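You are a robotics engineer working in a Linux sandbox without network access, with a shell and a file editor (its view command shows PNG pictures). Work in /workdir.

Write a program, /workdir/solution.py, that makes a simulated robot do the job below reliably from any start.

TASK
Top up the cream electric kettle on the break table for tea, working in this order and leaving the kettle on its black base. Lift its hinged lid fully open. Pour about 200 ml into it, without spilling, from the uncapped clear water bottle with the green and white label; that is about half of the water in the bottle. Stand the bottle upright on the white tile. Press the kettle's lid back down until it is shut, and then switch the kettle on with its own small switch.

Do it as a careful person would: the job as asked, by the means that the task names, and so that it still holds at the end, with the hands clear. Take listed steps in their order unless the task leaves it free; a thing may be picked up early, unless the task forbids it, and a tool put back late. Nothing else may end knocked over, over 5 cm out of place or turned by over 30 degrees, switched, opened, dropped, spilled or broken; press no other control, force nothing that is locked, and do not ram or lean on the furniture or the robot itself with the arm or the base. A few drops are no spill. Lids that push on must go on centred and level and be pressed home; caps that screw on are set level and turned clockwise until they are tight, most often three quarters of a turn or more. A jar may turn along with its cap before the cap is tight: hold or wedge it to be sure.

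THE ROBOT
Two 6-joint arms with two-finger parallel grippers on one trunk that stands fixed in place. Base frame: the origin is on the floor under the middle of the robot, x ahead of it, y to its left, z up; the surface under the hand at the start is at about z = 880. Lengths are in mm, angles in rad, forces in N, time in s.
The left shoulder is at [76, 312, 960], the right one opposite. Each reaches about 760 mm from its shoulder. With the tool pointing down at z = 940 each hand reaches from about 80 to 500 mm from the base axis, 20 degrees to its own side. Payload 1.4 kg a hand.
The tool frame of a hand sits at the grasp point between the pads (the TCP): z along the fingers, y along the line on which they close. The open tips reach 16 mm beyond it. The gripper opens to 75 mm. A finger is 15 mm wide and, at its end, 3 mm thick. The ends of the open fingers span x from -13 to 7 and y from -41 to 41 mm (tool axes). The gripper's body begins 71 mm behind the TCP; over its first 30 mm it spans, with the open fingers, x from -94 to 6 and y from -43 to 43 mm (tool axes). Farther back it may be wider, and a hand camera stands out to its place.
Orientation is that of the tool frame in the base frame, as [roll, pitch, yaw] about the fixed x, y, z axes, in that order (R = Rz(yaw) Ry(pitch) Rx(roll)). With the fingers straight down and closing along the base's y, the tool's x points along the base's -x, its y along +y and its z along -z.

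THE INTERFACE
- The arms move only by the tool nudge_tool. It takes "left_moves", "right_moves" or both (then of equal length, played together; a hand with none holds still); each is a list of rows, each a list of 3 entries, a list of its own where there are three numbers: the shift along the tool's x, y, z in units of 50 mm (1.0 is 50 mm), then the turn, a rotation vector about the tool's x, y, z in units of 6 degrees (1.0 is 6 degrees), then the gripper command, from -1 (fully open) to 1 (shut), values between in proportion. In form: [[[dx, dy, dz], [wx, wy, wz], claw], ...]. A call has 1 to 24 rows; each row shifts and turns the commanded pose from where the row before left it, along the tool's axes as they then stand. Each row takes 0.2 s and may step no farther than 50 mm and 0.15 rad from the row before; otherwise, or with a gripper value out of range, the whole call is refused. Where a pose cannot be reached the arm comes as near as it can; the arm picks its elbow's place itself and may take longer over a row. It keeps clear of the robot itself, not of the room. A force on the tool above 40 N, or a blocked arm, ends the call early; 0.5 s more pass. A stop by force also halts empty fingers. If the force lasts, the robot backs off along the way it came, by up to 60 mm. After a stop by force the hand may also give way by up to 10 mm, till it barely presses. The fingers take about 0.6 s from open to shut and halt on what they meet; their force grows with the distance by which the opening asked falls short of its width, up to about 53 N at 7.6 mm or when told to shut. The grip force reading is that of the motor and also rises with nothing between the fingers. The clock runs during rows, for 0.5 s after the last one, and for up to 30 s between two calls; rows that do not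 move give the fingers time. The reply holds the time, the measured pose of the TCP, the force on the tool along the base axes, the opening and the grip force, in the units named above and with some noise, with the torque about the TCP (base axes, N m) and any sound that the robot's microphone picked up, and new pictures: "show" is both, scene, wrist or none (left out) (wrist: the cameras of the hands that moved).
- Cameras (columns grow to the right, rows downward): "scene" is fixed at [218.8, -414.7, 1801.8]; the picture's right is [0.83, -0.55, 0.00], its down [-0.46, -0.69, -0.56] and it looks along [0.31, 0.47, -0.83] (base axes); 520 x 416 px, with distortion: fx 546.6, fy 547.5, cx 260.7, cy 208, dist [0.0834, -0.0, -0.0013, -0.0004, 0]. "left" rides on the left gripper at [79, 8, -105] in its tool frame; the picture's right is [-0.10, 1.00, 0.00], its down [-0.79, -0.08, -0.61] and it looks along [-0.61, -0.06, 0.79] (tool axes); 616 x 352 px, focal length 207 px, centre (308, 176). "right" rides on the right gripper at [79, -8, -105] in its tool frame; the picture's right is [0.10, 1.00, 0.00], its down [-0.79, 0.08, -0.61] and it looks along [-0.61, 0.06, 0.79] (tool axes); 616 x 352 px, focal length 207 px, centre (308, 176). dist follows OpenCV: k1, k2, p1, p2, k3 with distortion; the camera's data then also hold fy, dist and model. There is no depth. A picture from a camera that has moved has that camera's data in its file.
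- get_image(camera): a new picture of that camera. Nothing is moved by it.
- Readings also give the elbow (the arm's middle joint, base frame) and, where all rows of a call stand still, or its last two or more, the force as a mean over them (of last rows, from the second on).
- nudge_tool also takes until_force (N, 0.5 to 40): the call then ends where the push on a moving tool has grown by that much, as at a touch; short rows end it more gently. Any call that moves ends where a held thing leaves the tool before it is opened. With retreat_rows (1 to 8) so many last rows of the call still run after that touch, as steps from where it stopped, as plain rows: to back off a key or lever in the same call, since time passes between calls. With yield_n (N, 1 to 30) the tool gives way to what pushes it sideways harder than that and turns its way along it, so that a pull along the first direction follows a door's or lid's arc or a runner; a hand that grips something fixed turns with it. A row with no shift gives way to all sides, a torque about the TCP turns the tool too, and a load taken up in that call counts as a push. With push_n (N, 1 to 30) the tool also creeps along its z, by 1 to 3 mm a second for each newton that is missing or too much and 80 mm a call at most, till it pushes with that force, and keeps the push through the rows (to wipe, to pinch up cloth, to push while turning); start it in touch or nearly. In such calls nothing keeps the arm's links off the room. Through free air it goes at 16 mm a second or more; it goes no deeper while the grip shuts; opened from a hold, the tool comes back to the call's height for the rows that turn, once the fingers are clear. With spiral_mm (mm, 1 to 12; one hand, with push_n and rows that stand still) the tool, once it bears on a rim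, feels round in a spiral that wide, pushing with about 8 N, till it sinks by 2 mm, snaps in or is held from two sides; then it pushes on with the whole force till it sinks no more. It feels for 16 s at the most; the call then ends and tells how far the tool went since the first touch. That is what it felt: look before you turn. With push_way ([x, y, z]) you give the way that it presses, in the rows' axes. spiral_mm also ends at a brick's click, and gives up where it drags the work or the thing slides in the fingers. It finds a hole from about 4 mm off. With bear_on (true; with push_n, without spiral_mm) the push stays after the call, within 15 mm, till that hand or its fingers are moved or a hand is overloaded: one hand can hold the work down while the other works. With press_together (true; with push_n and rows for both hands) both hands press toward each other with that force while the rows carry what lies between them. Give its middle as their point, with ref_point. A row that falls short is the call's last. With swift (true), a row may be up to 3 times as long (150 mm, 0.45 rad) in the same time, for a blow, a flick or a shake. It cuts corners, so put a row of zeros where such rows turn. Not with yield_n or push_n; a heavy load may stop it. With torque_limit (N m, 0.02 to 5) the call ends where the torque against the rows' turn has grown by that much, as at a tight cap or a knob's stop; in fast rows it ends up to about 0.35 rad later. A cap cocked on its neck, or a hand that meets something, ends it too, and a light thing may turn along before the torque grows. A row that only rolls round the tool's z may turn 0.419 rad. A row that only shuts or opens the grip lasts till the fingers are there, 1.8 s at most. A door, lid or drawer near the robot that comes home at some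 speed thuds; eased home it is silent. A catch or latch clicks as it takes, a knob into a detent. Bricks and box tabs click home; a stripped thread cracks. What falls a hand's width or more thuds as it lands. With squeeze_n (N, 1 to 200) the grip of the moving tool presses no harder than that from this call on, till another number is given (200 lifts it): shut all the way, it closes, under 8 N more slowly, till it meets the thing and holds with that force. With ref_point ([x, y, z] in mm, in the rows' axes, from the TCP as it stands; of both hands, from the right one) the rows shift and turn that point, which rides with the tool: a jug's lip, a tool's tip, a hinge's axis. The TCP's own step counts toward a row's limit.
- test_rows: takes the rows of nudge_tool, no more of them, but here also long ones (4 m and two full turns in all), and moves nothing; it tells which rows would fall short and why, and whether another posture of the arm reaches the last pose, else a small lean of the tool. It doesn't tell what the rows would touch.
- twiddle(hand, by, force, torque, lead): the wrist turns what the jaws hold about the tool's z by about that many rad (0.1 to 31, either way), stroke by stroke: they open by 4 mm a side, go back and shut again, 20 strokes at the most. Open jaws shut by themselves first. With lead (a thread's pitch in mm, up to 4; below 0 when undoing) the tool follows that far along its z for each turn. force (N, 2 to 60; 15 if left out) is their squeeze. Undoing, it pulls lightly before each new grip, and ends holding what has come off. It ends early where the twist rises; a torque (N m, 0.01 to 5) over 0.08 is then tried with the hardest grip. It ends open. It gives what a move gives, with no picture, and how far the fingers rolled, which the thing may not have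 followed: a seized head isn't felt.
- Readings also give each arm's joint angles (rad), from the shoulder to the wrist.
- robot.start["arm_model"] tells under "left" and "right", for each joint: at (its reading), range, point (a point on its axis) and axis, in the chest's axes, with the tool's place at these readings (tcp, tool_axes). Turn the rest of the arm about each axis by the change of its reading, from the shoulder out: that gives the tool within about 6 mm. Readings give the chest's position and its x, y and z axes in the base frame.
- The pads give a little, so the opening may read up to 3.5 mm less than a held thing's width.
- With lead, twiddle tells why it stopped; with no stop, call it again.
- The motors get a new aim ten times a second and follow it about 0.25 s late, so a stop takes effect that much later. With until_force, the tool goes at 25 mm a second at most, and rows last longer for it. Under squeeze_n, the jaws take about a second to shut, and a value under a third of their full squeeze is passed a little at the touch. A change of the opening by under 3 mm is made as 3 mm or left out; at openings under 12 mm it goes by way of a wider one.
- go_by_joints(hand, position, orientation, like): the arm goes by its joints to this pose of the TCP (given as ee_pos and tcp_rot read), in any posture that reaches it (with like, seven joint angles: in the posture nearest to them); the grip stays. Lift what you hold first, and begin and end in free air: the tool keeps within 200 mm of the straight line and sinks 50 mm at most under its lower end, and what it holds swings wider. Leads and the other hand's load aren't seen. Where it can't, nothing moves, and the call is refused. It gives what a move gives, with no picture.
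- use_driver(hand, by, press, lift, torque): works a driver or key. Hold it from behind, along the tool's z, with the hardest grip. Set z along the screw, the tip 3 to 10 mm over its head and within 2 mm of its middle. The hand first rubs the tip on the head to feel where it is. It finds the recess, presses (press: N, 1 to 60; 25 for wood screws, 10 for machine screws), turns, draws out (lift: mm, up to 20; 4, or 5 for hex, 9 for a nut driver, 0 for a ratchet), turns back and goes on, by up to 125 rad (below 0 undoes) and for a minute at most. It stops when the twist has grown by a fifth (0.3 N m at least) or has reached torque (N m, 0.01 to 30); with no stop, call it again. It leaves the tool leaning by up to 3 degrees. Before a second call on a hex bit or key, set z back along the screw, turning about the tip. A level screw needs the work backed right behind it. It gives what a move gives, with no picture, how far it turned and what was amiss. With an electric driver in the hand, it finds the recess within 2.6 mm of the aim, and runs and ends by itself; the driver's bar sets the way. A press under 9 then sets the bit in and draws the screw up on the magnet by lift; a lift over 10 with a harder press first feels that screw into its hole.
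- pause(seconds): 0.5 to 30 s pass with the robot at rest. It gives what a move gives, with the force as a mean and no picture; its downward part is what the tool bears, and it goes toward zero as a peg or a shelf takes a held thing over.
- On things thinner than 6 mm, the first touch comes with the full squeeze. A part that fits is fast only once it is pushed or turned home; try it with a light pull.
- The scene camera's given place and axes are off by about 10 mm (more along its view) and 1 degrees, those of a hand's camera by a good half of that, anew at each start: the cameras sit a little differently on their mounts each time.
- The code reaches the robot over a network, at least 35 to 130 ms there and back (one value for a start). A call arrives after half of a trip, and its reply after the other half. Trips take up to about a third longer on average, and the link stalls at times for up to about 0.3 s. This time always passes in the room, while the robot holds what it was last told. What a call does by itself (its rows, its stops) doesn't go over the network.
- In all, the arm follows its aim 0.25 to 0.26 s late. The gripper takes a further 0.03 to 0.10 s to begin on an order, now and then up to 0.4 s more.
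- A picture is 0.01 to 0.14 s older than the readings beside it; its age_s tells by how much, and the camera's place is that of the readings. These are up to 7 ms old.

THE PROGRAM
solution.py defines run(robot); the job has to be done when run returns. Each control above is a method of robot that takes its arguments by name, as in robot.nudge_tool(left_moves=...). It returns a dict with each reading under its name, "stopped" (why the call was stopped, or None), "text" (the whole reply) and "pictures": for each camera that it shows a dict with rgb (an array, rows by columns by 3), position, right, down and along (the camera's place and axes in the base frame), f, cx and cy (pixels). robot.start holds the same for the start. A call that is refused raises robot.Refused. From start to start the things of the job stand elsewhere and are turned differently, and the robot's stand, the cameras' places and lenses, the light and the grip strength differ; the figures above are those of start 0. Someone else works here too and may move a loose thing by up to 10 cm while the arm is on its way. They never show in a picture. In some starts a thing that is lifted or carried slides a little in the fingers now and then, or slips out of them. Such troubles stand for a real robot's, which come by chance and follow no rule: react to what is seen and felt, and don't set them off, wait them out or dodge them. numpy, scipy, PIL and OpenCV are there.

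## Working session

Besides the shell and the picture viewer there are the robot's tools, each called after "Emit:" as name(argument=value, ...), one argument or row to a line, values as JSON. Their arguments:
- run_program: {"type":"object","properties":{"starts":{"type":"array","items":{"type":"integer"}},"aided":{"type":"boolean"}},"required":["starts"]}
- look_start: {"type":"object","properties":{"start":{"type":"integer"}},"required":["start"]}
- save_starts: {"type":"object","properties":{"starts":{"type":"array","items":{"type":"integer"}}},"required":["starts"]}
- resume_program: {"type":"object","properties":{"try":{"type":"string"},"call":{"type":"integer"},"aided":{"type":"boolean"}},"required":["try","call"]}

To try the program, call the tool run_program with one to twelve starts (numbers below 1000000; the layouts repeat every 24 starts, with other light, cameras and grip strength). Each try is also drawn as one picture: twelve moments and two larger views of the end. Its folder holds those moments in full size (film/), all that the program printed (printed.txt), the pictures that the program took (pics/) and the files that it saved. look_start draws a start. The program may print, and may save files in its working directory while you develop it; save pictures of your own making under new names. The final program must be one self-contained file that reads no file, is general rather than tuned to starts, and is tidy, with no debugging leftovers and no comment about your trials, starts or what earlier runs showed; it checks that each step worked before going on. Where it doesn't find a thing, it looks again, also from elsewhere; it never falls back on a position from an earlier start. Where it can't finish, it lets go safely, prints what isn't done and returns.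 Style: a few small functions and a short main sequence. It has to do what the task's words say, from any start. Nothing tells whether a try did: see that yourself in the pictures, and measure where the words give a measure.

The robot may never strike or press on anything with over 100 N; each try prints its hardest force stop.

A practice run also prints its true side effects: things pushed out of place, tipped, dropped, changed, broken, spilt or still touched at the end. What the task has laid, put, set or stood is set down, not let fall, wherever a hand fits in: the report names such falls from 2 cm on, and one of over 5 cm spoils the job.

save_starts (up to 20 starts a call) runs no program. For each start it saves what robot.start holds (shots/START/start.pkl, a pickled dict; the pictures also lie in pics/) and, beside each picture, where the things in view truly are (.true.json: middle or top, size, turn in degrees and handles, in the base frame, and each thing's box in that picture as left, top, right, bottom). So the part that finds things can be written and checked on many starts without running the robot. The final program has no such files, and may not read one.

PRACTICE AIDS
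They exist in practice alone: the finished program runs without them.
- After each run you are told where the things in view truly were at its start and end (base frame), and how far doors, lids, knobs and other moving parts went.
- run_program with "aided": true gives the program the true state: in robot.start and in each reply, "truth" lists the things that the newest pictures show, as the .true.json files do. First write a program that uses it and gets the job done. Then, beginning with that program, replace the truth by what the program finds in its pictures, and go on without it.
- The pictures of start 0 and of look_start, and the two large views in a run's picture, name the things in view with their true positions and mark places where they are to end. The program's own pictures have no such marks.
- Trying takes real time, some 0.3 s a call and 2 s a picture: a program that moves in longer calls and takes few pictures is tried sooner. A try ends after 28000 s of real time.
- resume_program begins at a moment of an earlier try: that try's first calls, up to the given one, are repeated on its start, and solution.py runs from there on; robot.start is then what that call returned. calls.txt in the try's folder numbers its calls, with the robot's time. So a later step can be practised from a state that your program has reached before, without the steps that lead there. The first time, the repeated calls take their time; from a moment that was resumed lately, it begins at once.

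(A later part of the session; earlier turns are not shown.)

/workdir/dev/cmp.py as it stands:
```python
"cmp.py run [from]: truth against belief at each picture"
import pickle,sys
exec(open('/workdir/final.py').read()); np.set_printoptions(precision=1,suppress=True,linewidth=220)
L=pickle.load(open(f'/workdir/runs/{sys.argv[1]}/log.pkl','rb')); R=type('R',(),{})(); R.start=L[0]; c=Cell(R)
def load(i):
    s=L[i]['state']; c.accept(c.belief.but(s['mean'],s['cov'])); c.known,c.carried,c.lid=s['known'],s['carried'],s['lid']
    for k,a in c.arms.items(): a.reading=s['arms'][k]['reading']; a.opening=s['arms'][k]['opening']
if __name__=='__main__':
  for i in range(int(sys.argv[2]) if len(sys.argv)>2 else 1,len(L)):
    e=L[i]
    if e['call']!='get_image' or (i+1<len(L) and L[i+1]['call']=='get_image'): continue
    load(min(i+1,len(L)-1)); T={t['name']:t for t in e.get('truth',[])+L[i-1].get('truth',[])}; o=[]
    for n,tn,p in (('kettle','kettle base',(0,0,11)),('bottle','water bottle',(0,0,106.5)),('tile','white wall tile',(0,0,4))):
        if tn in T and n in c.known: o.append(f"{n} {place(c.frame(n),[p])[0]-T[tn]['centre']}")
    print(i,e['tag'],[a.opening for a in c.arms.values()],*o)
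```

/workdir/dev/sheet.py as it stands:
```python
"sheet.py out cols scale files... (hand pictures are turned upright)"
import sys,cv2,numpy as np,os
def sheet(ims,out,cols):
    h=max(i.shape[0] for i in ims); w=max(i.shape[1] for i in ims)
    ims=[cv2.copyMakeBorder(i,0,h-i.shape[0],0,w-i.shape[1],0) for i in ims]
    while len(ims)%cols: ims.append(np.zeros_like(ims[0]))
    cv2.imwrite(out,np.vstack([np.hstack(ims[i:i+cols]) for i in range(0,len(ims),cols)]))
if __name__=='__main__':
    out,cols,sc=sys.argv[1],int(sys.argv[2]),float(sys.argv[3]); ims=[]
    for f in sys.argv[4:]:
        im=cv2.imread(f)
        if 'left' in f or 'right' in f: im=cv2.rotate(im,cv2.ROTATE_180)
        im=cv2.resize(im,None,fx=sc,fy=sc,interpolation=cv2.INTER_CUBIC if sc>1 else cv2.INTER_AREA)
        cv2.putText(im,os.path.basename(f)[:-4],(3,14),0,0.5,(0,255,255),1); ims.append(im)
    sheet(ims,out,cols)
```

```bash
cd /workdir; cat src/f_task.py; cat dev/hook.py; cat build.sh
```

```text
# ---------------------------------------------------------------- looking round

# Tool poses above everything on the table: x, distance from the middle, z, pitch, roll.
REST = (270, 170, 1185, 49, 0)
LOOKOUTS = [(280, 170, 1190, 38, 0), (380, 190, 1205, 35, 25), (320, 150, 1200, 44, -30), REST,
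            (300, 130, 1190, 42, 20), (390, 250, 1200, 34, 0), (280, 230, 1185, 45, -15), REST]


def look_from(cell, arm, lookout=REST):
    x, y, z, pitch, roll = lookout
    side = 1 if arm.side == "left" else -1
    yaw = np.arctan2(-50 - side * y, 650 - x) / DEG
    cell.travel(arm, aim((x, side * y, z), yaw, pitch, side * roll))


def raise_arms(cell):
    """Draw each hand up and back in its own upright plane, which is free."""
    for arm in cell.arms.values():
        arm.drive(np.linspace(arm.posture, [arm.posture[0], -0.25, 1.2, 1.45, np.pi / 2, 0], 10), 35)


def survey(cell, names, least=1):
    """Look from at least so many places, and from more till all the named things are seen."""
    missing = list(names)
    for count, lookout in enumerate(LOOKOUTS, 1):
        for arm in cell.arms.values():
            look_from(cell, arm, lookout)
        cell.photograph()
        cell.calibrate_cameras()
        for name in names:
            if name == "kettle" or count >= least and "kettle" in cell.known:
                if cell.find(name) and name in missing:
                    missing.remove(name)
        if count >= least and not missing:
            break
    for arm in cell.arms.values():
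        look_from(cell, arm)
    if missing:
        raise Trouble("cannot see the " + " or the ".join(missing))


def approach(cell, name, runs, rate, sides=SIDES, watch=False):
    """Bring the best suited hand to the first pose of the best run, given in the thing's frame, and look again.

    Starts anew where the thing has been moved meanwhile. Gives the arm and the run.
    """
    for _ in range(4):
        frame = cell.frame(name)
        costs = np.array([rate(cell.arms[side], frame @ runs) for side in sides])
        if np.isinf(costs.min()):
            raise Trouble(f"no free way to the {name}")
        side, best = np.unravel_index(costs.argmin(), costs.shape)
        arm = cell.arms[sides[side]]
        cell.travel(arm, frame @ runs[best, 0])
        cell.photograph(SIDES if watch else [arm.side])
        if name != "kettle":
            cell.confirm("kettle")
        seen = cell.find(name)
        if seen and norm((cell.frame(name) - frame)[:3, 3]) < 30:
            return arm, runs[best]
        look_from(cell, arm)
        if not seen:
            survey(cell, ["kettle", name][name == "kettle":])
    raise Trouble(f"the {name} is not where it was seen")


# ---------------------------------------------------------------- the lid

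def lid_turn(angles):
    return swing(HINGE, np.multiply.outer(angles, DEG * X))


def swing_lid(cell, end):
    """Take the lid by its knob, turn it about its hinge to the end angle, let go and draw back."""
    start, away = cell.lid, pose((-28, 0, -90))
    grips = np.array([aim(KNOB, yaw, pitch) @ pose(-short * Z)
                      for yaw, pitch, short in product(range(-30, 55, 5), (-7, -2, 3, 8), (0, 8))])
    arc = lid_turn(np.linspace(start, end, 4)) @ grips[:, None]
    runs = np.concatenate([arc[:, :1] @ away, arc, arc[:, -1:] @ away], 1)
    shallow = 10 * norm(grips[:, :3, 3] - KNOB, axis=1)
    arm, run = approach(cell, "kettle", runs, lambda arm, poses: cell.rate(arm, poses, 44, touch="lid") + shallow)
    kettle, grip = cell.frame("kettle"), lid_turn(-start) @ run[1]
    arm.set_grip(44)
    arm.slide(kettle @ run[1] @ pose((-6, 0, -22)))
    arm.settle()
    arm.slide(kettle @ run[1])
    arm.settle()
    arm.heard = ""
    try:
        arm.set_grip(0, squeeze=10)
        if arm.opening < 6:
            raise Trouble("the fingers missed the knob")
        arm.follow(kettle @ lid_turn(np.linspace(start, end + 5 if end else -2, 12)) @ grip, 14)
        if end == 0:
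            arm.push = 3
            arm.drive(arm.goal[None], 4)
        arm.push, arm.trim = 0, np.zeros(6)
        arm.follow(arm.tool, 4)
        cell.expect_lid(end)
    finally:
        arm.set_grip(40)
        arm.slide(arm.tool @ away)
    return arm


def set_lid(cell, angle):
    if cell.lid != angle:
        look_from(cell, swing_lid(cell, angle))
        cell.photograph()
        cell.confirm("kettle")
    if cell.lid_angle() != angle:
        raise Trouble("the lid is not seen " + ("open" if angle else "shut"))


# ---------------------------------------------------------------- the bottle

GRIP_HEIGHT, GRIP_PITCH, GRIP_BACK = 110, 8, np.array([-95, 0, 20])
GRIP = aim((6, 0, GRIP_HEIGHT), 0, GRIP_PITCH)
HEADINGS = pose(turn=np.outer(np.arange(-100, 101, 6) * DEG, Z))
POUR_ML, EMPTY_GRAMS = 200, 15
# The most water (ml) that the bottle keeps at each tilt (degrees).
TILTS, KEPT = [50, 65, 71, 75, 79, 82, 85, 89, 92, 95, 105], [490, 470, 445, 415, 360, 305, 243, 155, 85, 38, 0]


def side_runs(base):
    """For each heading, the hand's poses at a bottle that stands at the base: behind it, at it, and lifted."""
    return base @ HEADINGS[:, None] @ pose([GRIP_BACK, GRIP_BACK / 2, (0, 0, 0), 45 * Z]) @ GRIP


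def pour_runs(cell, tilts, hold):
    """For each heading, the hand's poses beside the kettle as the bottle tips to the right, its mouth over the opening."""
    path = [np.interp(tilts, [0, 45, 70, 95], values)
            for values in ([-38, -14, -10, -10], [145, 128, 126, 126], [245, 262, 276, 284])]
    bottles = HEADINGS[:, None] @ pose(np.transpose(path), np.multiply.outer(tilts, DEG * X)) @ pose(-GRIP_HEIGHT * Z)
    slid = place(GRIP @ hold, [BOTTLE_TOP * Z])[0] - BOTTLE_TOP * Z
    return cell.frame("kettle") @ bottles @ pose(-slid) @ GRIP


def pour_costs(cell, arm, hold):
    return cell.rate(arm, pour_runs(cell, [0, 45, 70, 92], hold), 58, hold=hold, touch="bottle")


def take_bottle(cell):
    """Grip the bottle from the side, with a hand that can also do the rest, and lift it."""
    def rate(arm, poses):
        later = cell.rate(arm, side_runs(pose(cell.belief["tile"][:3] + TILE_TOP * Z)), 75, touch="bottle").min()
        return cell.rate(arm, poses, 75, touch="bottle") + later + pour_costs(cell, arm, inv(GRIP)).min()

    if "bottle" in cell.carried:
        return cell.arms[cell.carried["bottle"][0]]
    for arm in cell.arms.values():
        if arm.opening < 70:
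            arm.set_grip(75)
    arm, run = approach(cell, "bottle", side_runs(np.eye(4)), rate, watch=True)
    arm.slide(cell.frame("bottle") @ run[2] @ inv(GRIP) @ pose(GRIP_BACK * [0.6, 0, 0]) @ GRIP)
    arm.settle()
    cell.photograph([arm.side])
    if not cell.confirm("bottle"):
        arm.slide(cell.frame("bottle") @ run[0])
        raise Trouble("the bottle is no longer before the hand")
    arm.slide(cell.frame("bottle") @ run[2])
    arm.settle(3)
    arm.set_grip(0)
    if not 45 < arm.opening < 68:
        arm.set_grip(75)
        arm.slide(cell.frame("bottle") @ run[0])
        raise Trouble("the fingers missed the bottle")
    cell.taken_from, hold = cell.frame("bottle") @ run[2] @ inv(GRIP), inv(GRIP)
    cell.carried["bottle"] = arm.side, hold
    cell.photograph([arm.side])
    cell.label = cell.label_prints(cell.views[0], hold[None])[0]
    arm.weight, arm.centre = (420 - cell.poured) * GRAM, place(hold, [70 * Z])[0]
    arm.slide(pose(45 * Z) @ cell.taken_from @ GRIP, 8)
    return arm


def check_hold(cell, arm):
    """See how the bottle sits in the fingers now. Gives its pose in the hand."""
    if arm.opening < 20:
        raise Trouble("the bottle has slipped out")
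    cell.photograph(sorted(SIDES, key=lambda side: side != arm.side))
    cell.track_bottle(cell.views[0])
    cell.confirm("kettle")
    arm.centre = place(cell.hold(arm), [70 * Z])[0]
    return cell.hold(arm)


def weigh_bottle(cell, arm):
    """Hold the bottle upright beside the kettle and weigh it. Gives the grams, and the heading to pour at."""
    hold = check_hold(cell, arm)
    if place(hold, [GRIP_HEIGHT * Z])[0, 2] > 7 or (GRIP @ hold)[2, 2] < np.cos(14 * DEG):
        raise Trouble("the bottle has slid too far in the fingers")
    costs = pour_costs(cell, arm, hold)
    if np.isinf(costs.min()):
        raise Trouble("no free place to pour from")
    cell.travel(arm, pour_runs(cell, [0], hold)[costs.argmin(), 0])
    grams = arm.weigh()
    check_hold(cell, arm)
    arm.weight = np.clip(grams, 100, 520) * GRAM
    return grams, costs.argmin()


def tip_bottle(cell, arm, heading, tilt):
    """Tip the bottle slowly to the tilt, let it run out, and right it again."""
    def move(start, end, speed):
        arm.follow(pour_runs(cell, np.linspace(start, end, 6), cell.hold(arm))[heading], speed)

    move(0, 50, 25)
    check_hold(cell, arm)
    move(50, tilt - 12, 10)
    for stage in (tilt - 6, tilt):
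        arm.weight = min(arm.weight, (np.interp(stage, TILTS, KEPT) + EMPTY_GRAMS) * GRAM)
        move(stage - 6, stage, 3)
    arm.read(cell.robot.pause(seconds=6))
    move(tilt, tilt - 20, 20)
    move(tilt - 20, 0, 25)


def pour(cell):
    """Pour in a few goes, weighing the bottle in between, till the amount is in the kettle."""
    set_lid(cell, LID_OPEN)
    arm = take_bottle(cell)
    grams, heading = weigh_bottle(cell, arm)
    kept = grams - EMPTY_GRAMS
    for go in range(6):
        if cell.poured > POUR_ML - 15:
            return
        if cell.lid_angle() == 0:
            raise Trouble("the lid has fallen shut")
        kept -= POUR_ML - cell.poured - (0 if go else 50)
        tip_bottle(cell, arm, heading, np.interp(kept, KEPT[::-1], TILTS[::-1]))
        before, (grams, heading) = grams, weigh_bottle(cell, arm)
        cell.poured += before - grams
    raise Trouble("too little water comes out")


def set_down(cell, arm, base):
    """Lower the held bottle till it stands at the base pose, let go and draw back."""
    arm.slide(base @ pose(12 * Z) @ inv(cell.hold(arm)))
    arm.settle(2.5)
    arm.slide(base @ inv(cell.hold(arm)), 4)
    arm.weight, arm.push = 0, 0.5
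    arm.drive(arm.goal[None], 4)
    spot, tool = cell.frame("bottle")[:2, 3], arm.tool
    arm.push = 0
    arm.follow(tool, 6)
    arm.set_grip(75)
    del cell.carried["bottle"]
    cell.belief = cell.belief.reset("bottle", [*spot, base[2, 3], 0, 0, 0], [6, 6, 3, 0, 0, 0])
    arm.slide(pose(base[:3, :3] @ GRIP_BACK) @ tool)


def stand_on_tile(cell):
    arm = take_bottle(cell)
    for _ in range(3):
        middle = pose(cell.belief["tile"][:3] + TILE_TOP * Z)
        costs = cell.rate(arm, side_runs(middle), 75)
        if np.isinf(costs.min()):
            raise Trouble("no free way to the tile")
        heading = HEADINGS[costs.argmin()]
        cell.travel(arm, middle @ heading @ pose(45 * Z) @ inv(cell.hold(arm)))
        check_hold(cell, arm)
        cell.find("tile")
        if norm(cell.belief["tile"][:2] - middle[:2, 3]) < 25:
            break
    set_down(cell, arm, pose(cell.belief["tile"][:3] + TILE_TOP * Z) @ heading)
    cell.photograph()
    cell.confirm("kettle")
    cell.confirm("bottle")
    look_from(cell, arm)
    cell.photograph()
    if not all([cell.find(name) for name in ("kettle", "bottle", "tile")]):
        survey(cell, ["kettle", "bottle", "tile"])
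    off = place(inv(cell.frame("tile")), [cell.belief["bottle"][:3]])[0]
    if abs(off[0]) > 45 or abs(off[1]) > 12:
        raise Trouble("the bottle is not seen on the tile")


# ---------------------------------------------------------------- the switch

def switch_on(cell):
    """Press the switch down with the shut fingertips, more firmly each time till it clicks, and look at its lamp."""
    tips = np.array([aim(SWITCH, yaw, pitch) @ pose((-5, 0, -15))
                     for yaw, pitch in product(range(-60, 66, 6), (32, 42, 52))])
    back = np.array([pose(45 * Z - 40 * tip[:3, 2] * [1, 1, 0]) for tip in tips])
    runs = np.stack([back @ tips, pose(12 * Z) @ tips, pose(-8 * Z) @ tips], 1)
    arm, run = approach(cell, "kettle", runs, lambda arm, poses: cell.rate(arm, poses, 0))
    arm.set_grip(0, squeeze=15)
    kettle = cell.frame("kettle")
    arm.slide(kettle @ run[1])
    arm.settle()
    arm.heard = ""
    for arm.push in (0, 1, 2, 3, 4):
        arm.slide(kettle @ run[2], 4)
        if "click" in arm.heard:
            break
    arm.push = 0
    arm.slide(kettle @ run[1], 8)
    arm.slide(kettle @ run[0])
    cell.photograph([arm.side])
    lit = cell.confirm("kettle") and cell.lamp_is_lit()
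    look_from(cell, arm)
    if not lit:
        raise Trouble("the switch's lamp is not lit")


# ---------------------------------------------------------------- the job

def let_go(cell):
    """Stand a held bottle back where it was taken from, and bring both hands to rest."""
    for arm in cell.arms.values():
        arm.jump(arm.command)
        if cell.hold(arm) is not None and arm.opening > 20:
            cell.travel(arm, pose(45 * Z) @ cell.taken_from @ inv(cell.hold(arm)))
            set_down(cell, arm, cell.taken_from @ inv(cell.hold(arm)) @ check_hold(cell, arm))
        elif cell.hold(arm) is not None:
            del cell.carried["bottle"]
            arm.weight = 0
            arm.slide(arm.tool @ pose(-80 * Z))
        look_from(cell, arm)


def look_round(cell):
    survey(cell, list(SEARCH), 1 if cell.known >= set(SEARCH) else 4)
    cell.lid_angle()


def attempt(cell, step):
    """Do the step; after trouble, let go, look round and begin it anew. Gives the trouble that remains."""
    trouble = None
    for _ in range(4):
        try:
            if trouble:
                let_go(cell)
                look_round(cell)
            return step(cell)
        except (Trouble, cell.robot.Refused) as error:
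            trouble = error
    return trouble


STEPS = [("find the things", look_round),
         ("open the lid", lambda cell: set_lid(cell, LID_OPEN)),
         ("pour the water", pour),
         ("stand the bottle on the tile", stand_on_tile),
         ("shut the lid", lambda cell: set_lid(cell, 0)),
         ("switch the kettle on", switch_on)]


def run(robot):
    cell = Cell(robot)
    raise_arms(cell)
    for count, (_, step) in enumerate(STEPS):
        trouble = attempt(cell, step)
        if trouble:
            attempt(cell, let_go)
            print(f"Stopped, as {trouble}. Not done: " + "; ".join(name for name, _ in STEPS[count:]) + ".")
            return
    print(f"Done: about {cell.poured:.0f} ml poured, the lid is shut and the kettle is on.")


# ======== development hooks
import pickle, time, traceback, functools
np.set_printoptions(precision=1, suppress=True, linewidth=200)
LOG = []; CELL = []; T0 = time.time()
def dbg(*a):
    print(*a, file=open('dbg.txt', 'a'))
def state():
    c = CELL[0]
    return dict(mean=c.belief.mean.copy(), cov=c.belief.cov.copy(), known=set(c.known), carried=dict(c.carried), lid=c.lid,
                arms={s: dict(reading=a.reading, opening=a.opening, goal=a.goal, command=a.command, errors=a.errors, weight=a.weight, trim=a.trim) for s, a in c.arms.items()})
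class Spy:
    def __init__(s, robot):
        s.r = robot; s.start = robot.start; s.Refused = robot.Refused; s.tag = ''; s.n = 0; LOG.append(dict(robot.start, tag='start'))
    def __getattr__(s, name):
        def call(**kw):
            if name == 'pause' and 'truth' in s.start: dbg('   TRUE', [(t['tilt'], t['centre']) for t in s.get_image(camera='left').get('truth', []) if t['name'] == 'water bottle'])
            try: r = getattr(s.r, name)(**kw)
            except s.Refused as e: dbg('REFUSED', name, str(e)[:300]); raise
            s.n += 1; LOG.append(dict(r, tag=s.tag, call=name, kw=kw, state=state()))
            if r.get('stopped'): dbg('STOPPED', r['stopped'])
            for l in r['text'].split('\n'):
                if 'heard' in l or 'short' in l: dbg('   >>', s.n, l[:200])
            return r
        return call
def wrap(owner, name, say):
    f = getattr(owner, name) if owner else globals()[name]
    @functools.wraps(f)
    def g(*a, **k):
        if not owner: dbg(f'== {name} call {len(LOG)} real {time.time()-T0:.0f}'); CELL[0].robot.tag = name
        r = f(*a, **k)
        if say: dbg(f'  {len(LOG)-1} {name}', say(r, *a, **k))
        return r
    setattr(owner, name, g) if owner else globals().__setitem__(name, g)
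def err(r, a, *x, **k): return f"{a.side[0]} p {a.tool[:3,3].round()} err {(a.tool-a.chain.tool(a.goal))[:3,3]} rot {turn_of(a.tool@inv(a.chain.tool(a.goal)))/DEG}"
def where(c, n): return f"{c.belief[n][:3]} {c.belief[n][3:]/DEG}"
wrap(Scene, 'find', lambda r, c, n: f"{n} {r} {where(c,n)}")
_fit = Scene.fit
def fit(c, n, shape, covers, prior, reach=None):
    r = _fit(c, n, shape, covers, prior, reach)
    if 'fingers' not in n or r[0] < .45: dbg(f"      fit {n} {''.join(v.side[0] for v in covers)} {'' if reach is None else 'r%d'%reach} {r[0]:.2f}", *([r[1][n][:3], r[1][n][3:]/DEG] if n in prior.part else []))
    LOG[-1].setdefault('fits', []).append((n, r[0], r[1].mean, reach))
    return r
Scene.fit = fit
wrap(Scene, 'lid_angle', lambda r, c: r); wrap(Scene, 'lamp_is_lit', lambda r, c: r)
wrap(Arm, 'follow', err); wrap(Arm, 'settle', err); wrap(Arm, 'weigh', lambda r, *a: round(r)); wrap(Arm, 'set_grip', lambda r, a, *x, **k: a.opening)
wrap(Cell, 'route', lambda r, c, a, g: f"{a.side[0]} to {a.chain.tool(g)[:3,3].round()} q {g.round(2).tolist()} clear {c.clearance(a,r,a.opening,c.hold(a)).min(1)[[0,-1]]} min {c.clearance(a,r,a.opening,c.hold(a)).min():.0f}")
wrap(Scene, 'track_bottle', lambda r, c, v: f"{r:.2f} slid {place(GRIP@c.carried['bottle'][1],[90*Z])[0]-90*Z} {turn_of(GRIP@c.carried['bottle'][1])/DEG}")
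for n in HOOKED: wrap(None, n, (lambda r, c, a, h, t: f"asked {t:.1f} poured before {c.poured:.0f}") if n == 'tip_bottle' else None)
STEPS = [(n, globals().get(f.__name__, f)) for n, f in STEPS]
_tinit = Trouble.__init__
def tinit(s, *a): _tinit(s, *a); dbg('TROUBLE', len(LOG), *a)
Trouble.__init__ = tinit
_init = Cell.__init__
def init(c, robot): _init(c, robot); CELL.append(c)
Cell.__init__ = init
_run = run
def run(robot):
    try: _run(Spy(robot))
    except Exception: dbg(traceback.format_exc()); print(traceback.format_exc()[-400:])
    finally:
        dbg('end real %.0f' % (time.time() - T0), 'errors', {s: a.errors / DEG for s, a in CELL[0].arms.items()}); pickle.dump(LOG, open('log.pkl', 'wb'))
cd /workdir; cat src/[a-f]_*.py > final.py
{ cat final.py; echo; echo "HOOKED=[n for n in 'survey swing_lid take_bottle pour tip_bottle stand_on_tile set_down switch_on let_go'.split() if n in globals()]"; cat dev/hook.py; } > solution.py
```

```bash
cd /workdir; ls runs | tail -12; ls runs/014_start1; grep -v "fit " runs/014_start1/dbg.txt | cut -c1-210
```

```text
010_start3
010_start5
010_start7
010_start9
011_start1
011_start11
012_start0
012_start11
013_start11
014_start0
014_start1
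014_start12
calls.txt
dbg.txt
film
film.png
log.pkl
pics
printed.txt
solution.py
== survey call 3 real 5
  2 route l to [ 280.  170. 1190.] q [0.53, -0.43, 1.49, 1.18, 1.57, -0.0] clear [36.1 29.1] min 29
  4 route r to [ 280. -170. 1190.] q [0.68, -0.41, 1.47, 1.21, 1.86, 0.23] clear [35.6 29.1] min 29
  8 find kettle True [ 775.6 -200.4  880. ] [0.  0.  0.7]
  8 route l to [ 380.  190. 1205.] q [0.21, -0.17, 1.3, 1.12, 1.16, -0.75] clear [205.8 234.1] min 206
  10 route r to [ 380. -190. 1205.] q [0.34, -0.21, 1.34, 1.05, 1.46, -0.52] clear [203.8 141.2] min 141
  14 find kettle True [ 774.4 -204.   879.9] [ 0.  -0.   0.5]
  14 route l to [ 320.  150. 1200.] q [0.41, -0.18, 1.22, 1.3, 1.47, 0.43] clear [235.2 206.8] min 207
  16 route r to [ 320. -150. 1200.] q [0.52, -0.19, 1.23, 1.31, 1.73, 0.68] clear [146.8 179.5] min 147
  20 find kettle True [ 772.7 -204.   879.8] [ 0.  -0.   0.5]
  20 route l to [ 270.  170. 1185.] q [0.57, -0.28, 1.29, 1.42, 1.6, 0.03] clear [176.7 195.4] min 177
  22 route r to [ 270. -170. 1185.] q [0.66, -0.26, 1.27, 1.45, 1.8, 0.27] clear [205.4 203.6] min 200
  26 find kettle True [ 772.9 -202.7  879.7] [ 0.  -0.   0.6]
  26 find tile True [ 462.5 -261.7  879.8] [ 0.   0.  72.8]
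  26 find bottle True [457.  -54.1 879.7] [0. 0. 0.]
  26 route l to [ 270.  170. 1185.] q [0.57, -0.28, 1.29, 1.42, 1.6, 0.03] clear [190.9 190.4] min 190
  28 route r to [ 270. -170. 1185.] q [0.66, -0.26, 1.27, 1.45, 1.8, 0.27] clear [199.4 201.6] min 199
  30 lid_angle 0
== swing_lid call 31 real 42
  30 route r to [ 674. -181. 1139.] q [0.29, 0.48, 1.42, -0.36, 1.93, -0.01] clear [200.2  46.7] min 47
  33 find kettle True [ 775.9 -197.7  879.9] [-0.  -0.   0.8]
  34 set_grip 44.0
  35 follow r p [ 743. -181. 1124.] err [-2.5  1.2  5.5] rot [ 0.2 -0.5 -0.4]
  37 settle r p [ 745. -183. 1120.] err [-0.2 -0.4  0.9] rot [ 0.1 -0.  -0. ]
  38 follow r p [ 767. -184. 1114.] err [-0.8  0.5  0.6] rot [ 0.1 -0.2  0.1]
  38 settle r p [ 767. -184. 1114.] err [-0.8  0.5  0.6] rot [ 0.1 -0.2  0.1]
  39 set_grip 23.2
  42 follow r p [ 770. -268. 1170.] err [ 1.2  6.4 -1.6] rot [-1.6 -0.8  1.1]
  43 follow r p [ 770. -266. 1170.] err [-0.1  2.   0.3] rot [ 0.1 -0.3  0.2]
  44 set_grip 40.0
  45 follow r p [ 684. -292. 1170.] err [ 2.8  1.1 -8.1] rot [ 0.1  0.8 -0. ]
  45 route r to [ 270. -170. 1185.] q [0.66, -0.26, 1.27, 1.45, 1.8, 0.27] clear [ 19.1 206.1] min 19
  50 lid_angle 82
== pour call 51 real 79
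  50 lid_angle 82
== take_bottle call 51 real 79
  51 set_grip 75.2
  51 route r to [ 371.  -62. 1010.] q [0.95, -0.17, 2.51, -0.58, 2.37, 0.15] clear [202.5  48.7] min 49
  55 find bottle True [458.1 -47.6 880.1] [0. 0. 0.]
  56 follow r p [404. -57. 988.] err [-3.4 -2.3 -2.3] rot [-0.2  0.2 -0.2]
  57 settle r p [408. -55. 991.] err [ 0.4 -0.3  1.3] rot [ 0.2 -0.1 -0.2]
  59 follow r p [464. -46. 991.] err [0.5 0.6 0.6] rot [ 0.1  0.  -0.1]
  59 settle r p [464. -46. 991.] err [0.5 0.6 0.6] rot [ 0.1  0.  -0.1]
  60 set_grip 58.4
  62 follow r p [ 466.  -45. 1028.] err [ 1.9  1.7 -6.9] rot [-0.1  0.4  0.1]
  64 track_bottle 1.00 slid [-0. -0. -0.] [ 0.1  0.1 -0. ]
  64 route r to [ 694.  -70. 1124.] q [0.34, 0.72, 0.92, 0.07, 1.54, -0.0] clear [25.5 41.4] min 26
  87 weigh 418
  89 track_bottle 0.97 slid [-0.6 -0.  -0.4] [-0.   0.2 -0.2]
  89 lid_angle 82
== tip_bottle call 90 real 126
  90 follow r p [ 721.  -75. 1148.] err [-2.7  1.6  4.5] rot [-0.5 -0.3 -0.1]
  92 track_bottle 0.96 slid [-0.8  0.  -0.7] [0.1 0.6 0.4]
  93 follow r p [ 725.  -75. 1158.] err [-1.1  2.4  2.3] rot [-0.3 -0.4  0.1]
  94 follow r p [ 727.  -76. 1153.] err [ 0.1  1.8 -4.6] rot [-0.6  0.7 -0.1]
  96 follow r p [ 728.  -76. 1147.] err [  1.8   2.3 -13. ] rot [-1.2  1.9 -0.2]
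   TRUE [(84, [717.0, -81.0, 1150.0])]
  99 follow r p [ 726.  -79. 1151.] err [ 0.8 -0.9 -0.8] rot [0.1 0.2 0. ]
  100 follow r p [ 697.  -69. 1108.] err [  4.    0.2 -16.2] rot [-0.3  1.9 -0. ]
  100 tip_bottle asked 84.5 poured before 0
  102 track_bottle 0.97 slid [-0.5  0.  -0.3] [ 0.  -0.  -0.3]
  102 route r to [ 694.  -69. 1124.] q [0.34, 0.72, 0.92, 0.07, 1.54, -0.0] clear [37.  41.2] min 37
  125 weigh 297
  127 track_bottle 0.97 slid [-0.5  0.  -0.1] [-0.1 -0.3 -0.5]
  127 lid_angle 82
== tip_bottle call 128 real 338
  128 follow r p [ 722.  -75. 1149.] err [-2.1  1.5  5.3] rot [-0.4 -0.6  0.1]
  130 track_bottle 0.96 slid [-0.8  0.  -0.6] [0.1 0.3 0.1]
  131 follow r p [ 727.  -76. 1153.] err [ 0.5  1.2 -4.1] rot [-0.5 -0.   0. ]
  132 follow r p [ 728.  -75. 1152.] err [ 1.7  2.3 -7.2] rot [-0.3  0.5 -0.2]
  134 follow r p [ 729.  -75. 1141.] err [  2.9   2.5 -19.9] rot [-1.   2.5 -0.2]
   TRUE [(88, [719.0, -81.0, 1143.0])]
  137 follow r p [ 725.  -78. 1155.] err [-1.  -0.6  0.3] rot [0.  0.1 0.1]
  139 follow r p [ 696.  -69. 1111.] err [  2.7  -0.2 -13.8] rot [-0.2  1.6 -0. ]
  139 tip_bottle asked 88.1 poured before 121
  141 track_bottle 0.97 slid [-0.6  0.  -0.1] [-0.  -0.2 -0.6]
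  141 route r to [ 694.  -69. 1124.] q [0.34, 0.72, 0.92, 0.07, 1.54, -0.0] clear [37.5 40.9] min 37
  164 weigh 216
  166 track_bottle 0.97 slid [-0.8 -0.  -0.2] [-0.1 -0.3 -0.8]
== stand_on_tile call 167 real 466
== take_bottle call 167 real 466
  166 route r to [ 472. -253. 1043.] q [0.15, -0.27, 2.46, -0.47, 1.67, 0.02] clear [38.2 41.8] min 38
  171 track_bottle 0.97 slid [ 0. -0.  1.] [ 0.3 -1.5 -0.2]
  171 find tile True [ 466.5 -259.8  879.7] [ 0.   0.  75.2]
== set_down call 172 real 481
  172 follow r p [ 473. -258. 1013.] err [0.4 1.2 4.2] rot [ 0.3 -0.2  0.1]
  173 settle r p [ 473. -259. 1010.] err [0.4 0.  0.9] rot [-0.  -0.1  0. ]
  174 follow r p [ 473. -260.  998.] err [-0.1 -0.1  1.1] rot [ 0.  -0.2  0.1]
  176 follow r p [ 473. -260.  996.] err [-0.  -0.2  0.1] rot [ 0.  -0.  -0.1]
  177 set_grip 75.2
  178 follow r p [ 380. -264. 1017.] err [ 2.5 -1.2  1.9] rot [-0.2 -0.6  0.1]
  180 route r to [ 270. -170. 1185.] q [0.66, -0.26, 1.27, 1.45, 1.8, 0.27] clear [ 43.5 178.1] min 44
  184 find kettle True [ 775.7 -192.   878.9] [0.  0.  1.3]
  184 find bottle True [ 464.8 -260.1  887.3] [0. 0. 0.]
  184 find tile True [ 465.8 -253.1  880.8] [ 0.   0.  74.8]
== swing_lid call 185 real 504
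  184 route r to [ 680. -287. 1182.] q [-0.06, 0.42, 1.36, -0.13, 1.54, 1.42] clear [177.1  25.3] min 25
  188 find kettle True [ 775.8 -193.1  878.2] [0.  0.  1.3]
  189 set_grip 44.0
  190 follow r p [ 745. -271. 1179.] err [-2.6 -2.5  5.8] rot [-0.1 -0.5 -0. ]
  191 settle r p [ 746. -269. 1174.] err [-1.  -0.2  0.9] rot [-0.1 -0.2  0. ]
  192 follow r p [ 768. -263. 1173.] err [-1.7  0.   2.2] rot [-0.1 -0.6  0.1]
  193 settle r p [ 769. -263. 1171.] err [-0.2 -0.   0. ] rot [-0.   0.1  0.1]
  194 set_grip 23.2
   >> 197 heard: click
  197 follow r p [ 768. -177. 1114.] err [0.7 1.8 4.3] rot [ 1.  -0.4 -0.3]
  199 follow r p [ 768. -178. 1114.] err [-0.3 -0.3  2. ] rot [ 0.1 -0.1 -0.2]
  200 set_grip 40.4
  201 follow r p [ 680. -171. 1130.] err [ 3.1 -0.2 -8. ] rot [-0.1  1.1  0.2]
  201 route r to [ 270. -170. 1185.] q [0.66, -0.26, 1.27, 1.45, 1.8, 0.27] clear [ 37.5 187.9] min 37
  205 lid_angle 0
== switch_on call 206 real 546
  205 route r to [ 643. -279.  977.] q [-0.1, 0.67, 1.2, 0.41, 0.95, -0.46] clear [186.8  12. ] min 12
  209 find kettle True [ 775.9 -193.1  878.1] [0.  0.  1.4]
  210 set_grip 0.0
  211 follow r p [ 668. -260.  948.] err [-2.6 -1.5  3.7] rot [ 0.1 -0.3  0.4]
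  214 settle r p [ 671. -259.  944.] err [ 1.  -0.1 -0.4] rot [-0.3  0.  -0.2]
  215 follow r p [ 675. -259.  931.] err [ 4.3 -0.4  7.2] rot [-0.4 -0.7 -0.3]
  216 follow r p [ 675. -259.  929.] err [ 4.6 -0.4  4.3] rot [-0.2 -0.9 -0.3]
   >> 217 heard: click
  217 follow r p [ 671. -259.  921.] err [ 0.9 -0.7 -3.7] rot [-0.3  0.9 -0.6]
  218 follow r p [ 672. -259.  934.] err [  1.5  -0.5 -10.6] rot [-0.2  1.1 -0.5]
  219 follow r p [ 649. -277.  966.] err [  5.3   2.  -11.6] rot [-0.2  1.1 -0.6]
  220 lamp_is_lit True
  220 route r to [ 270. -170. 1185.] q [0.66, -0.26, 1.27, 1.45, 1.8, 0.27] clear [ 15.  200.1] min 15
end real 575 errors {'left': array([-1.1,  0.4,  0.3,  2.9, -1.3,  1.3]), 'right': array([ 1.6,  0.2,  0.1, -1.3,  2.1, -1.2])}
```

```bash
cd /workdir; cat runs/014_start1/printed.txt | tail -30; echo; sed -n '/take_bottle/,$p' runs/014_start0/dbg.txt | grep -v "fit " | cut -c1-200 | head -50; cat dev/ov3.py; cat dev/mont2.py
```

```text
Done: about 202 ml poured, the lid is shut and the kettle is on.

== take_bottle call 51 real 83
  51 set_grip 74.9
  51 route r to [ 498. -105. 1010.] q [0.4, 0.06, 2.32, -0.67, 1.52, -0.01] clear [91.4 35.2] min 35
  55 find bottle True [579.3 -67.3 879. ] [0. 0. 0.]
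  56 follow r p [529. -90. 986.] err [-4.  -0.2 -2.8] rot [-0.2  0.9 -0. ]
  58 settle r p [534. -89. 990.] err [0.2 0.7 1.1] rot [ 0.1 -0.4 -0. ]
  60 follow r p [587. -65. 993.] err [ 1.8 -1.3  4.4] rot [ 0.5 -1.2 -0. ]
  61 settle r p [587. -65. 991.] err [ 1.8 -0.6  1.8] rot [-0.  -0.4 -0. ]
  62 set_grip 57.6
STOPPED stopped in row 18 (right hand): the held thing left the tool; the commanded pose is now the measured one
TROUBLE 65 the right arm stopped early: stopped in row 18 (right hand): the held thing left the tool; the commanded pose is now the measured one
== let_go call 65 real 103
  65 route l to [ 270.  170. 1185.] q [0.57, -0.28, 1.29, 1.42, 1.6, 0.03] clear [233.3 234.8] min 233
  68 route r to [ 585.  -64. 1034.] q [0.41, 0.35, 1.85, -0.49, 1.53, -0.01] clear [25.7 32.5] min 26
  72 track_bottle 0.40 slid [-0.  0.  0.] [0. 0. 0.]
== set_down call 73 real 109
  73 follow r p [ 593.  -62. 1066.] err [ 8.7  1.9 65.4] rot [ 3.6 -9.4 -0.3]
STOPPED stopped in row 5 (right hand): the arm was blocked; the commanded pose is now the measured one
TROUBLE 76 the right arm stopped early: stopped in row 5 (right hand): the arm was blocked; the commanded pose is now the measured one
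== let_go call 76 real 114
  76 route l to [ 270.  170. 1185.] q [0.57, -0.28, 1.29, 1.42, 1.6, 0.03] clear [233.4 234.7] min 233
  79 route r to [ 585.  -64. 1034.] q [0.41, 0.35, 1.85, -0.49, 1.53, -0.01] clear [18.  32.7] min 18
  83 track_bottle 0.48 slid [-0.  0.  0.] [0. 0. 0.]
== set_down call 84 real 121
  84 follow r p [ 592.  -62. 1068.] err [ 6.9  2.2 66.5] rot [ 3.8 -9.9 -0.2]
STOPPED stopped in row 5 (right hand): the arm was blocked; the commanded pose is now the measured one
TROUBLE 87 the right arm stopped early: stopped in row 5 (right hand): the arm was blocked; the commanded pose is now the measured one
== let_go call 87 real 127
  87 route l to [ 270.  170. 1185.] q [0.57, -0.28, 1.29, 1.42, 1.6, 0.03] clear [233.5 234.7] min 233
  90 route r to [ 585.  -64. 1034.] q [0.41, 0.35, 1.85, -0.49, 1.53, -0.01] clear [17.3 32.7] min 17
  94 track_bottle 0.44 slid [-0.  0.  0.] [0. 0. 0.]
== set_down call 95 real 135
  95 follow r p [ 593.  -62. 1068.] err [ 8.2  1.6 67.2] rot [ 4.1 -9.9 -0.3]
STOPPED stopped in row 5 (right hand): the arm was blocked; the commanded pose is now the measured one
TROUBLE 98 the right arm stopped early: stopped in row 5 (right hand): the arm was blocked; the commanded pose is now the measured one
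== let_go call 98 real 140
  98 route l to [ 270.  170. 1185.] q [0.57, -0.28, 1.29, 1.42, 1.6, 0.03] clear [234.1 234.7] min 234
  101 route r to [ 585.  -64. 1034.] q [0.41, 0.35, 1.85, -0.49, 1.53, -0.01] clear [17.6 32.7] min 18
  105 track_bottle 0.43 slid [-0.  0.  0.] [0. 0. 0.]
== set_down call 106 real 147
  106 follow r p [ 593.  -62. 1069.] err [ 8.7  1.8 67.9] rot [ 3.8 -9.7 -0.3]
STOPPED stopped in row 5 (right hand): the arm was blocked; the commanded pose is now the measured one
TROUBLE 109 the right arm stopped early: stopped in row 5 (right hand): the arm was blocked; the commanded pose is now the measured one
== let_go call 109 real 152
  109 route l to [ 270.  170. 1185.] q [0.57, -0.28, 1.29, 1.42, 1.6, 0.03] clear [234.1 234.6] min 234
  112 route r to [ 585.  -64. 1034.] q [0.41, 0.35, 1.85, -0.49, 1.53, -0.01] clear [17.3 32.6] min 17
  116 track_bottle 0.43 slid [-0.  0.  0.] [0. 0. 0.]
== set_down call 117 real 158
  117 follow r p [ 593.  -63. 1069.] err [ 8.5  1.1 67.8] rot [  3.9 -10.   -0.3]
STOPPED stopped in row 5 (right hand): the arm was blocked; the commanded pose is now the measured one
"ov3.py out cols scale run:index:name[:crop] ... overlay of the belief after that picture"
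import sys; args=sys.argv[1:]; ims=[]; sys.path.insert(0,'/workdir/dev'); from sheet import sheet
for spec in args[3:]:
    t=spec.split(':'); sys.argv=['',t[0]]; __name__='x'; exec(open('/workdir/dev/cmp.py').read()); i=int(t[1]); j=i+1
    while j<len(L)-1 and L[j]['call']=='get_image': j+=1
    load(i if t[2].endswith('-') else min(j,len(L)-1)); side=L[i]['kw']['camera']; c.expect_lid(c.lid)
    for k,a in c.arms.items():
        a.reading=L[i]['state']['arms'][k]['reading']; a.opening=L[i]['state']['arms'][k]['opening']
        for n,sh in hand_shapes(a.opening).items(): c.shapes[k+' '+n]=sh; c.carried[k+' '+n]=(k,np.eye(4)); c.known.add(k+' '+n)
    v=View(side,L[i]['pictures'][side]); sc=float(args[2]); im=cv2.resize(L[i]['pictures'][side]['rgb'][:,:,::-1],None,fx=sc,fy=sc,interpolation=cv2.INTER_CUBIC)
    for n in t[2].rstrip('-').split('+'):
        n=side+' fingers' if n=='f' else n
        if not n: continue
        f=c.seen(v,n,c.belief); px=v.outline(c.shapes[n],f,np.minimum(c.covers(n,[v])[v],v.depths([(c.shapes[n],f)])))[1]
        for p in px: cv2.circle(im,tuple(np.rint((p+.5)*sc-.5).astype(int).tolist()),0 if sc<2 else 1,(255,0,255),-1)
    im=cv2.rotate(im,cv2.ROTATE_180)
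    if len(t)>3: x0,y0,x1,y1=(int(int(u)*sc) for u in t[3].split(',')); im=im[y0:y1,x0:x1].copy()
    cv2.putText(im,':'.join(t[:2]),(3,14),0,0.5,(0,255,255),1); ims.append(im)
sheet(ims,args[0],int(args[1]))
"mont2.py out cols scale run:index:cam ..."
import sys,pickle,cv2,numpy as np
sys.path.insert(0,'/workdir/dev')
from sheet import sheet
ims=[]; sc=float(sys.argv[3])
for a in sys.argv[4:]:
    t=a.split(':'); e=pickle.load(open(f'/workdir/runs/{t[0]}/log.pkl','rb'))[int(t[1])]; cam={'l':'left','r':'right','s':'scene'}[t[2]]
    im=e['pictures'][cam]['rgb'][:,:,::-1]
    if cam!='scene': im=cv2.rotate(im,cv2.ROTATE_180)
    if len(t)>3: x0,y0,x1,y1=map(int,t[3].split(',')); im=im[y0:y1,x0:x1]
    im=cv2.resize(im,None,fx=sc,fy=sc,interpolation=cv2.INTER_CUBIC if sc>1 else cv2.INTER_AREA); cv2.putText(im,':'.join(t[:3]),(3,14),0,0.5,(0,255,255),1); ims.append(im)
sheet(ims,sys.argv[1],int(sys.argv[2]))
```

```bash
cd /workdir; python3 - <<'E'
import pickle, numpy as np
np.set_printoptions(precision=1,suppress=True)
L=pickle.load(open('runs/014_start0/log.pkl','rb'))
for i in range(58,76):
    r=L[i]
    print(i,r.get('call'),r.get('t'),r.get('stopped'),r.get('right_ee_pos'),r.get('right_opening'),r.get('right_gripper_force'),r.get('right_ft_force'),list(r.get('pictures',{})), [(t['centre'],t.get('tilt')) for t in r.get('truth',[]) if t['name']=='water bottle'])
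for i in range(58,76):
    if L[i].get('stopped'): print(L[i]['text']); print(L[i]['kw']); break
E
```

```text
58 nudge_tool 117.6 None [534.2, -105.8, 975.5] 74.9 0.3 [-3.4, -1.0, 0.2] [] [([568.0, -82.0, 986.0], 0)]
59 get_image None None None None None None ['right'] [([568.0, -82.0, 986.0], 0)]
60 nudge_tool 120.3 None [587.1, -82.0, 979.6] 74.9 0.0 [-4.2, -1.7, -0.2] [] [([568.0, -82.0, 986.0], 0)]
61 nudge_tool 121.5 None [587.0, -81.4, 977.0] 74.9 0.2 [-2.9, -1.6, -0.1] [] [([568.0, -82.0, 986.0], 0)]
62 nudge_tool 123.7 None [587.1, -80.2, 977.6] 57.6 52.0 [-2.4, -1.3, 0.9] [] [([569.0, -84.0, 987.0], 1)]
63 get_image None None None None None None ['right'] [([569.0, -84.0, 987.0], 1)]
64 nudge_tool 128.2 stopped in row 18 (right hand): the held thing left the tool; the commanded pose is now the measured one [595.3, -78.7, 1053.3] 24.7 53.6 [0.2, 0.2, -0.5] [] [([573.0, -85.0, 987.0], 2)]
65 go_by_joints 129.0 None [595.3, -78.7, 1053.4] 24.7 53.3 [0.0, -0.5, 0.7] [] [([573.0, -85.0, 987.0], 2)]
66 nudge_tool 130.2 None [595.3, -78.7, 1053.4] 24.7 53.1 [0.7, -0.1, -0.1] [] [([573.0, -85.0, 987.0], 2)]
67 go_by_joints 131.1 None [595.3, -78.7, 1053.4] 24.7 52.8 [0.0, -0.2, 0.2] [] [([573.0, -85.0, 987.0], 2)]
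68 go_by_joints 131.9 None [595.8, -79.3, 1055.2] 24.7 53.5 [0.3, 0.5, -5.4] [] [([573.0, -85.0, 987.0], 2)]
69 nudge_tool 133.5 None [594.7, -78.0, 1053.9] 24.7 52.8 [4.5, 1.3, -0.3] [] [([573.0, -85.0, 987.0], 2)]
70 go_by_joints 134.3 None [594.7, -78.1, 1054.0] 24.7 53.2 [4.5, 2.8, 0.0] [] [([573.0, -85.0, 987.0], 2)]
71 get_image None None None None None None ['right'] [([573.0, -85.0, 987.0], 2)]
72 get_image None None None None None None ['left'] [([573.0, -85.0, 987.0], 2)]
73 nudge_tool 136.6 None [596.2, -78.0, 1053.9] 24.5 53.0 [-0.2, -0.1, 3.5] [] [([573.0, -84.0, 987.0], 2)]
74 nudge_tool 139.0 None [596.7, -76.9, 1053.2] 24.5 52.9 [0.5, -1.1, 6.9] [] [([573.0, -84.0, 987.0], 2)]
75 nudge_tool 141.1 stopped in row 5 (right hand): the arm was blocked; the commanded pose is now the measured one [597.8, -77.1, 1054.8] 24.5 52.8 [0.2, -1.0, 0.1] [] [([574.0, -84.0, 987.0], 1)]
t: 128.2
left_ee_pos: [274.8, 161.4, 1191.5]
left_tcp_rot: [3.124, 0.77, 2.553]
left_ft_force: [0.8, -0.2, 2.1]
left_moment: [-0.03, 0.03, 0.03]
left_opening: 74.9
left_gripper_force: 0.1
left_joint angles: [0.581, -0.288, 0.0, 1.295, 1.365, 1.583, -0.005]
left_elbow: [14.2, 329.9, 1212.9]
right_ee_pos: [595.3, -78.7, 1053.3]
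right_tcp_rot: [-2.871, 1.48, -2.457]
right_ft_force: [0.2, 0.2, -0.5]
right_moment: [-0.02, -0.03, 0.01]
right_opening: 24.7
right_gripper_force: 53.6
right_joint angles: [0.386, 0.34, 0.0, 1.838, -0.52, 1.543, -0.026]
right_elbow: [159.9, -258.9, 1208.9]
right joints allow a turn about the tool's z of: [2.094, -1.92]
chest position: [0.1, -0.1, 960.0]
chest axes: [[1.0, 0.0, 0.0], [0.0, 1.0, 0.0], [0.0, 0.0, 1.0]]
stopped in row 18 (right hand): the held thing left the tool; the commanded pose is now the measured one
{'right_moves': [[[-0.0167129687284978, -0.0004690724310898986, 0.0005991413157801162], [0.0005083098421941482, -0.020074533311782397, -0.0006839473694264131], 1.0], [[-0.047587339949795936, -0.0013336491060306343, 0.0016471308282530117], [0.001446755296562737, -0.05713518907158663, -0.00194722114391022], 1.0], [[-0.07464938090947726, -0.002091324497491769, 0.0025574270631636862], [0.0022679677977183723, -0.08956320641798815, -0.0030541928314116226], 1.0], [[-0.09791067444355576, -0.0027447772739719765, 0.0033981100784490083], [0.002971969528169599, -0.1173585678727504, -0.004005358119500362], 1.0], [[-0.11737221226061592, -0.003295460450135579, 0.0042104586155267045], [0.0035587653784182483, -0.1405212692682333, -0.004800832156116041], 1.0], [[-0.13302606392911456, -0.0037437573949819125, 0.005012071678967231], [0.004028345692660132, -0.1590513177206846, -0.005440408091025193], 1.0], [[-0.14485726873097973, -0.004089136336914407, 0.0057998507433194395], [0.004380688993457401, -0.1729487296151172, -0.005923615618681343], 1.0], [[-0.1528458335959931, -0.0043303051255122686, 0.0065529480280793], [0.0046157646851156565, -0.18221352859120848, -0.00624977952203589], 1.0], [[-0.15696873776787926, -0.004465367603328332, 0.007235765881179077], [0.004733535735513051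, -0.18684574352209488, -0.006418078217091802], 1.0], [[-0.15720186111765544, -0.004491982460807549, 0.00780107046327089], [0.004733961336147781, -0.18684540647970266, -0.006427602297951208], 1.0], [[-0.15235022007060706, -0.003993342602462917, -0.006050092105124349], [0.001617022973948274, -0.06370674340301129, -0.0021935994222304768], 1.0], [[-0.14431569607649636, -0.0035734674787261155, -0.013377472726190262], [4.304320017819867e-05, -0.0015403719213882266, -5.2878309191183525e-05], 1.0], [[-0.1327748108563628, -0.0032716755529111196, -0.012774450115737182], [3.8142325229698724e-05, -0.0013649332472912025, -4.685317140555395e-05], 1.0], [[-0.11717503915492217, -0.0029129251187532644, -0.010526631432043132], [3.1856362461814484e-05, -0.0011398808276578657, -3.9121881221837573e-05], 1.0], [[-0.09791969238790443, -0.002418268359938338, -0.009262212616724809], [2.583699420553632e-05, -0.0009244232438570682, -3.172270632424584e-05], 1.0], [[-0.07470044970427807, -0.0018503343224676883, -0.006905718079202643], [1.897889049457377e-05, -0.0006789742722253933, -2.3295420945483433e-05], 1.0], [[-0.04772302885694444, -0.0011652544355092687, -0.004902577381686797], [1.210722280805693e-05, -0.00043313875989041536, -1.4860871615918747e-05], 1.0], [[-0.016779618884620505, -0.0004065931055936289, -0.0018145201696506774], [4.253889013551279e-06, -0.00015218388861523642, -5.221387256716931e-06], 1.0], [[0, 0, 0], [0, 0, 0], 1.0], [[0, 0, 0], [0, 0, 0], 1.0]]}
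```

```bash
cd /workdir; grep -n "lid_angle\|TROUBLE\|== \|fit kettle.*r2" runs/014_start12/dbg.txt | cut -c1-150 | head -60; cat dev/cmp.py
```

```text
1:== survey call 3 real 3
33:      fit kettle lr r2 0.44 [ 696.7 -156.6  879.9] [ 0.  -0.  -1.5]
34:      fit kettle lr r2 0.05 [ 696.7 -156.7  879.9] [ 0.  -0.  -1.5]
35:  30 lid_angle 0
36:== swing_lid call 31 real 40
56:      fit kettle lr r2 0.26 [ 693.8 -160.9  880.2] [ 0.  -0.  -1.7]
57:      fit kettle lr r2 0.50 [ 693.9 -160.8  880.2] [ 0.  -0.  -1.8]
58:  51 lid_angle 82
59:== pour call 52 real 77
60:      fit kettle lr r2 0.26 [ 693.8 -160.9  880.2] [ 0.  -0.  -1.7]
61:      fit kettle lr r2 0.50 [ 693.9 -160.8  880.2] [ 0.  -0.  -1.8]
62:  51 lid_angle 82
63:== take_bottle call 52 real 77
77:TROUBLE 62 the bottle is no longer before the hand
78:== let_go call 62 real 90
81:== survey call 68 real 98
92:      fit kettle lr r2 0.05 [ 693.9 -166.   881. ] [-0.  0. -2.]
93:      fit kettle lr r2 0.06 [ 693.9 -166.   881. ] [-0.  0. -2.]
94:  77 lid_angle None
95:== pour call 78 real 105
96:      fit kettle lr r2 0.05 [ 693.9 -166.   881. ] [-0.  0. -2.]
97:      fit kettle lr r2 0.06 [ 693.9 -166.   881. ] [-0.  0. -2.]
98:  77 lid_angle None
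99:TROUBLE 78 the lid is not seen open
100:== let_go call 78 real 105
103:== survey call 84 real 108
114:      fit kettle lr r2 0.05 [ 693.6 -165.8  881.2] [-0.   0.  -2.1]
115:      fit kettle lr r2 0.05 [ 693.6 -165.8  881.2] [-0.   0.  -2.1]
116:  93 lid_angle None
117:== pour call 94 real 114
118:      fit kettle lr r2 0.05 [ 693.6 -165.8  881.2] [-0.   0.  -2.1]
119:      fit kettle lr r2 0.05 [ 693.6 -165.8  881.2] [-0.   0.  -2.1]
120:  93 lid_angle None
121:TROUBLE 94 the lid is not seen open
122:== let_go call 94 real 114
125:== survey call 100 real 117
136:      fit kettle lr r2 0.05 [ 693.4 -165.8  881.3] [-0.   0.  -2.1]
137:      fit kettle lr r2 0.06 [ 693.4 -165.8  881.3] [-0.   0.  -2.1]
138:  109 lid_angle None
139:== pour call 110 real 123
140:      fit kettle lr r2 0.05 [ 693.4 -165.8  881.3] [-0.   0.  -2.1]
141:      fit kettle lr r2 0.06 [ 693.4 -165.8  881.3] [-0.   0.  -2.1]
142:  109 lid_angle None
143:TROUBLE 110 the lid is not seen open
144:== let_go call 110 real 123
"cmp.py run [from]: truth against belief at each picture"
import pickle,sys
exec(open('/workdir/final.py').read()); np.set_printoptions(precision=1,suppress=True,linewidth=220)
L=pickle.load(open(f'/workdir/runs/{sys.argv[1]}/log.pkl','rb')); R=type('R',(),{})(); R.start=L[0]; c=Cell(R)
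def load(i):
    s=L[i]['state']; c.accept(c.belief.but(s['mean'],s['cov'])); c.known,c.carried,c.lid=s['known'],s['carried'],s['lid']
    for k,a in c.arms.items(): a.reading=s['arms'][k]['reading']; a.opening=s['arms'][k]['opening']
if __name__=='__main__':
  for i in range(int(sys.argv[2]) if len(sys.argv)>2 else 1,len(L)):
    e=L[i]
    if e['call']!='get_image' or (i+1<len(L) and L[i+1]['call']=='get_image'): continue
    load(min(i+1,len(L)-1)); T={t['name']:t for t in e.get('truth',[])+L[i-1].get('truth',[])}; o=[]
    for n,tn,p in (('kettle','kettle base',(0,0,11)),('bottle','water bottle',(0,0,106.5)),('tile','white wall tile',(0,0,4))):
        if tn in T and n in c.known: o.append(f"{n} {place(c.frame(n),[p])[0]-T[tn]['centre']}")
    print(i,e['tag'],[a.opening for a in c.arms.values()],*o)
```

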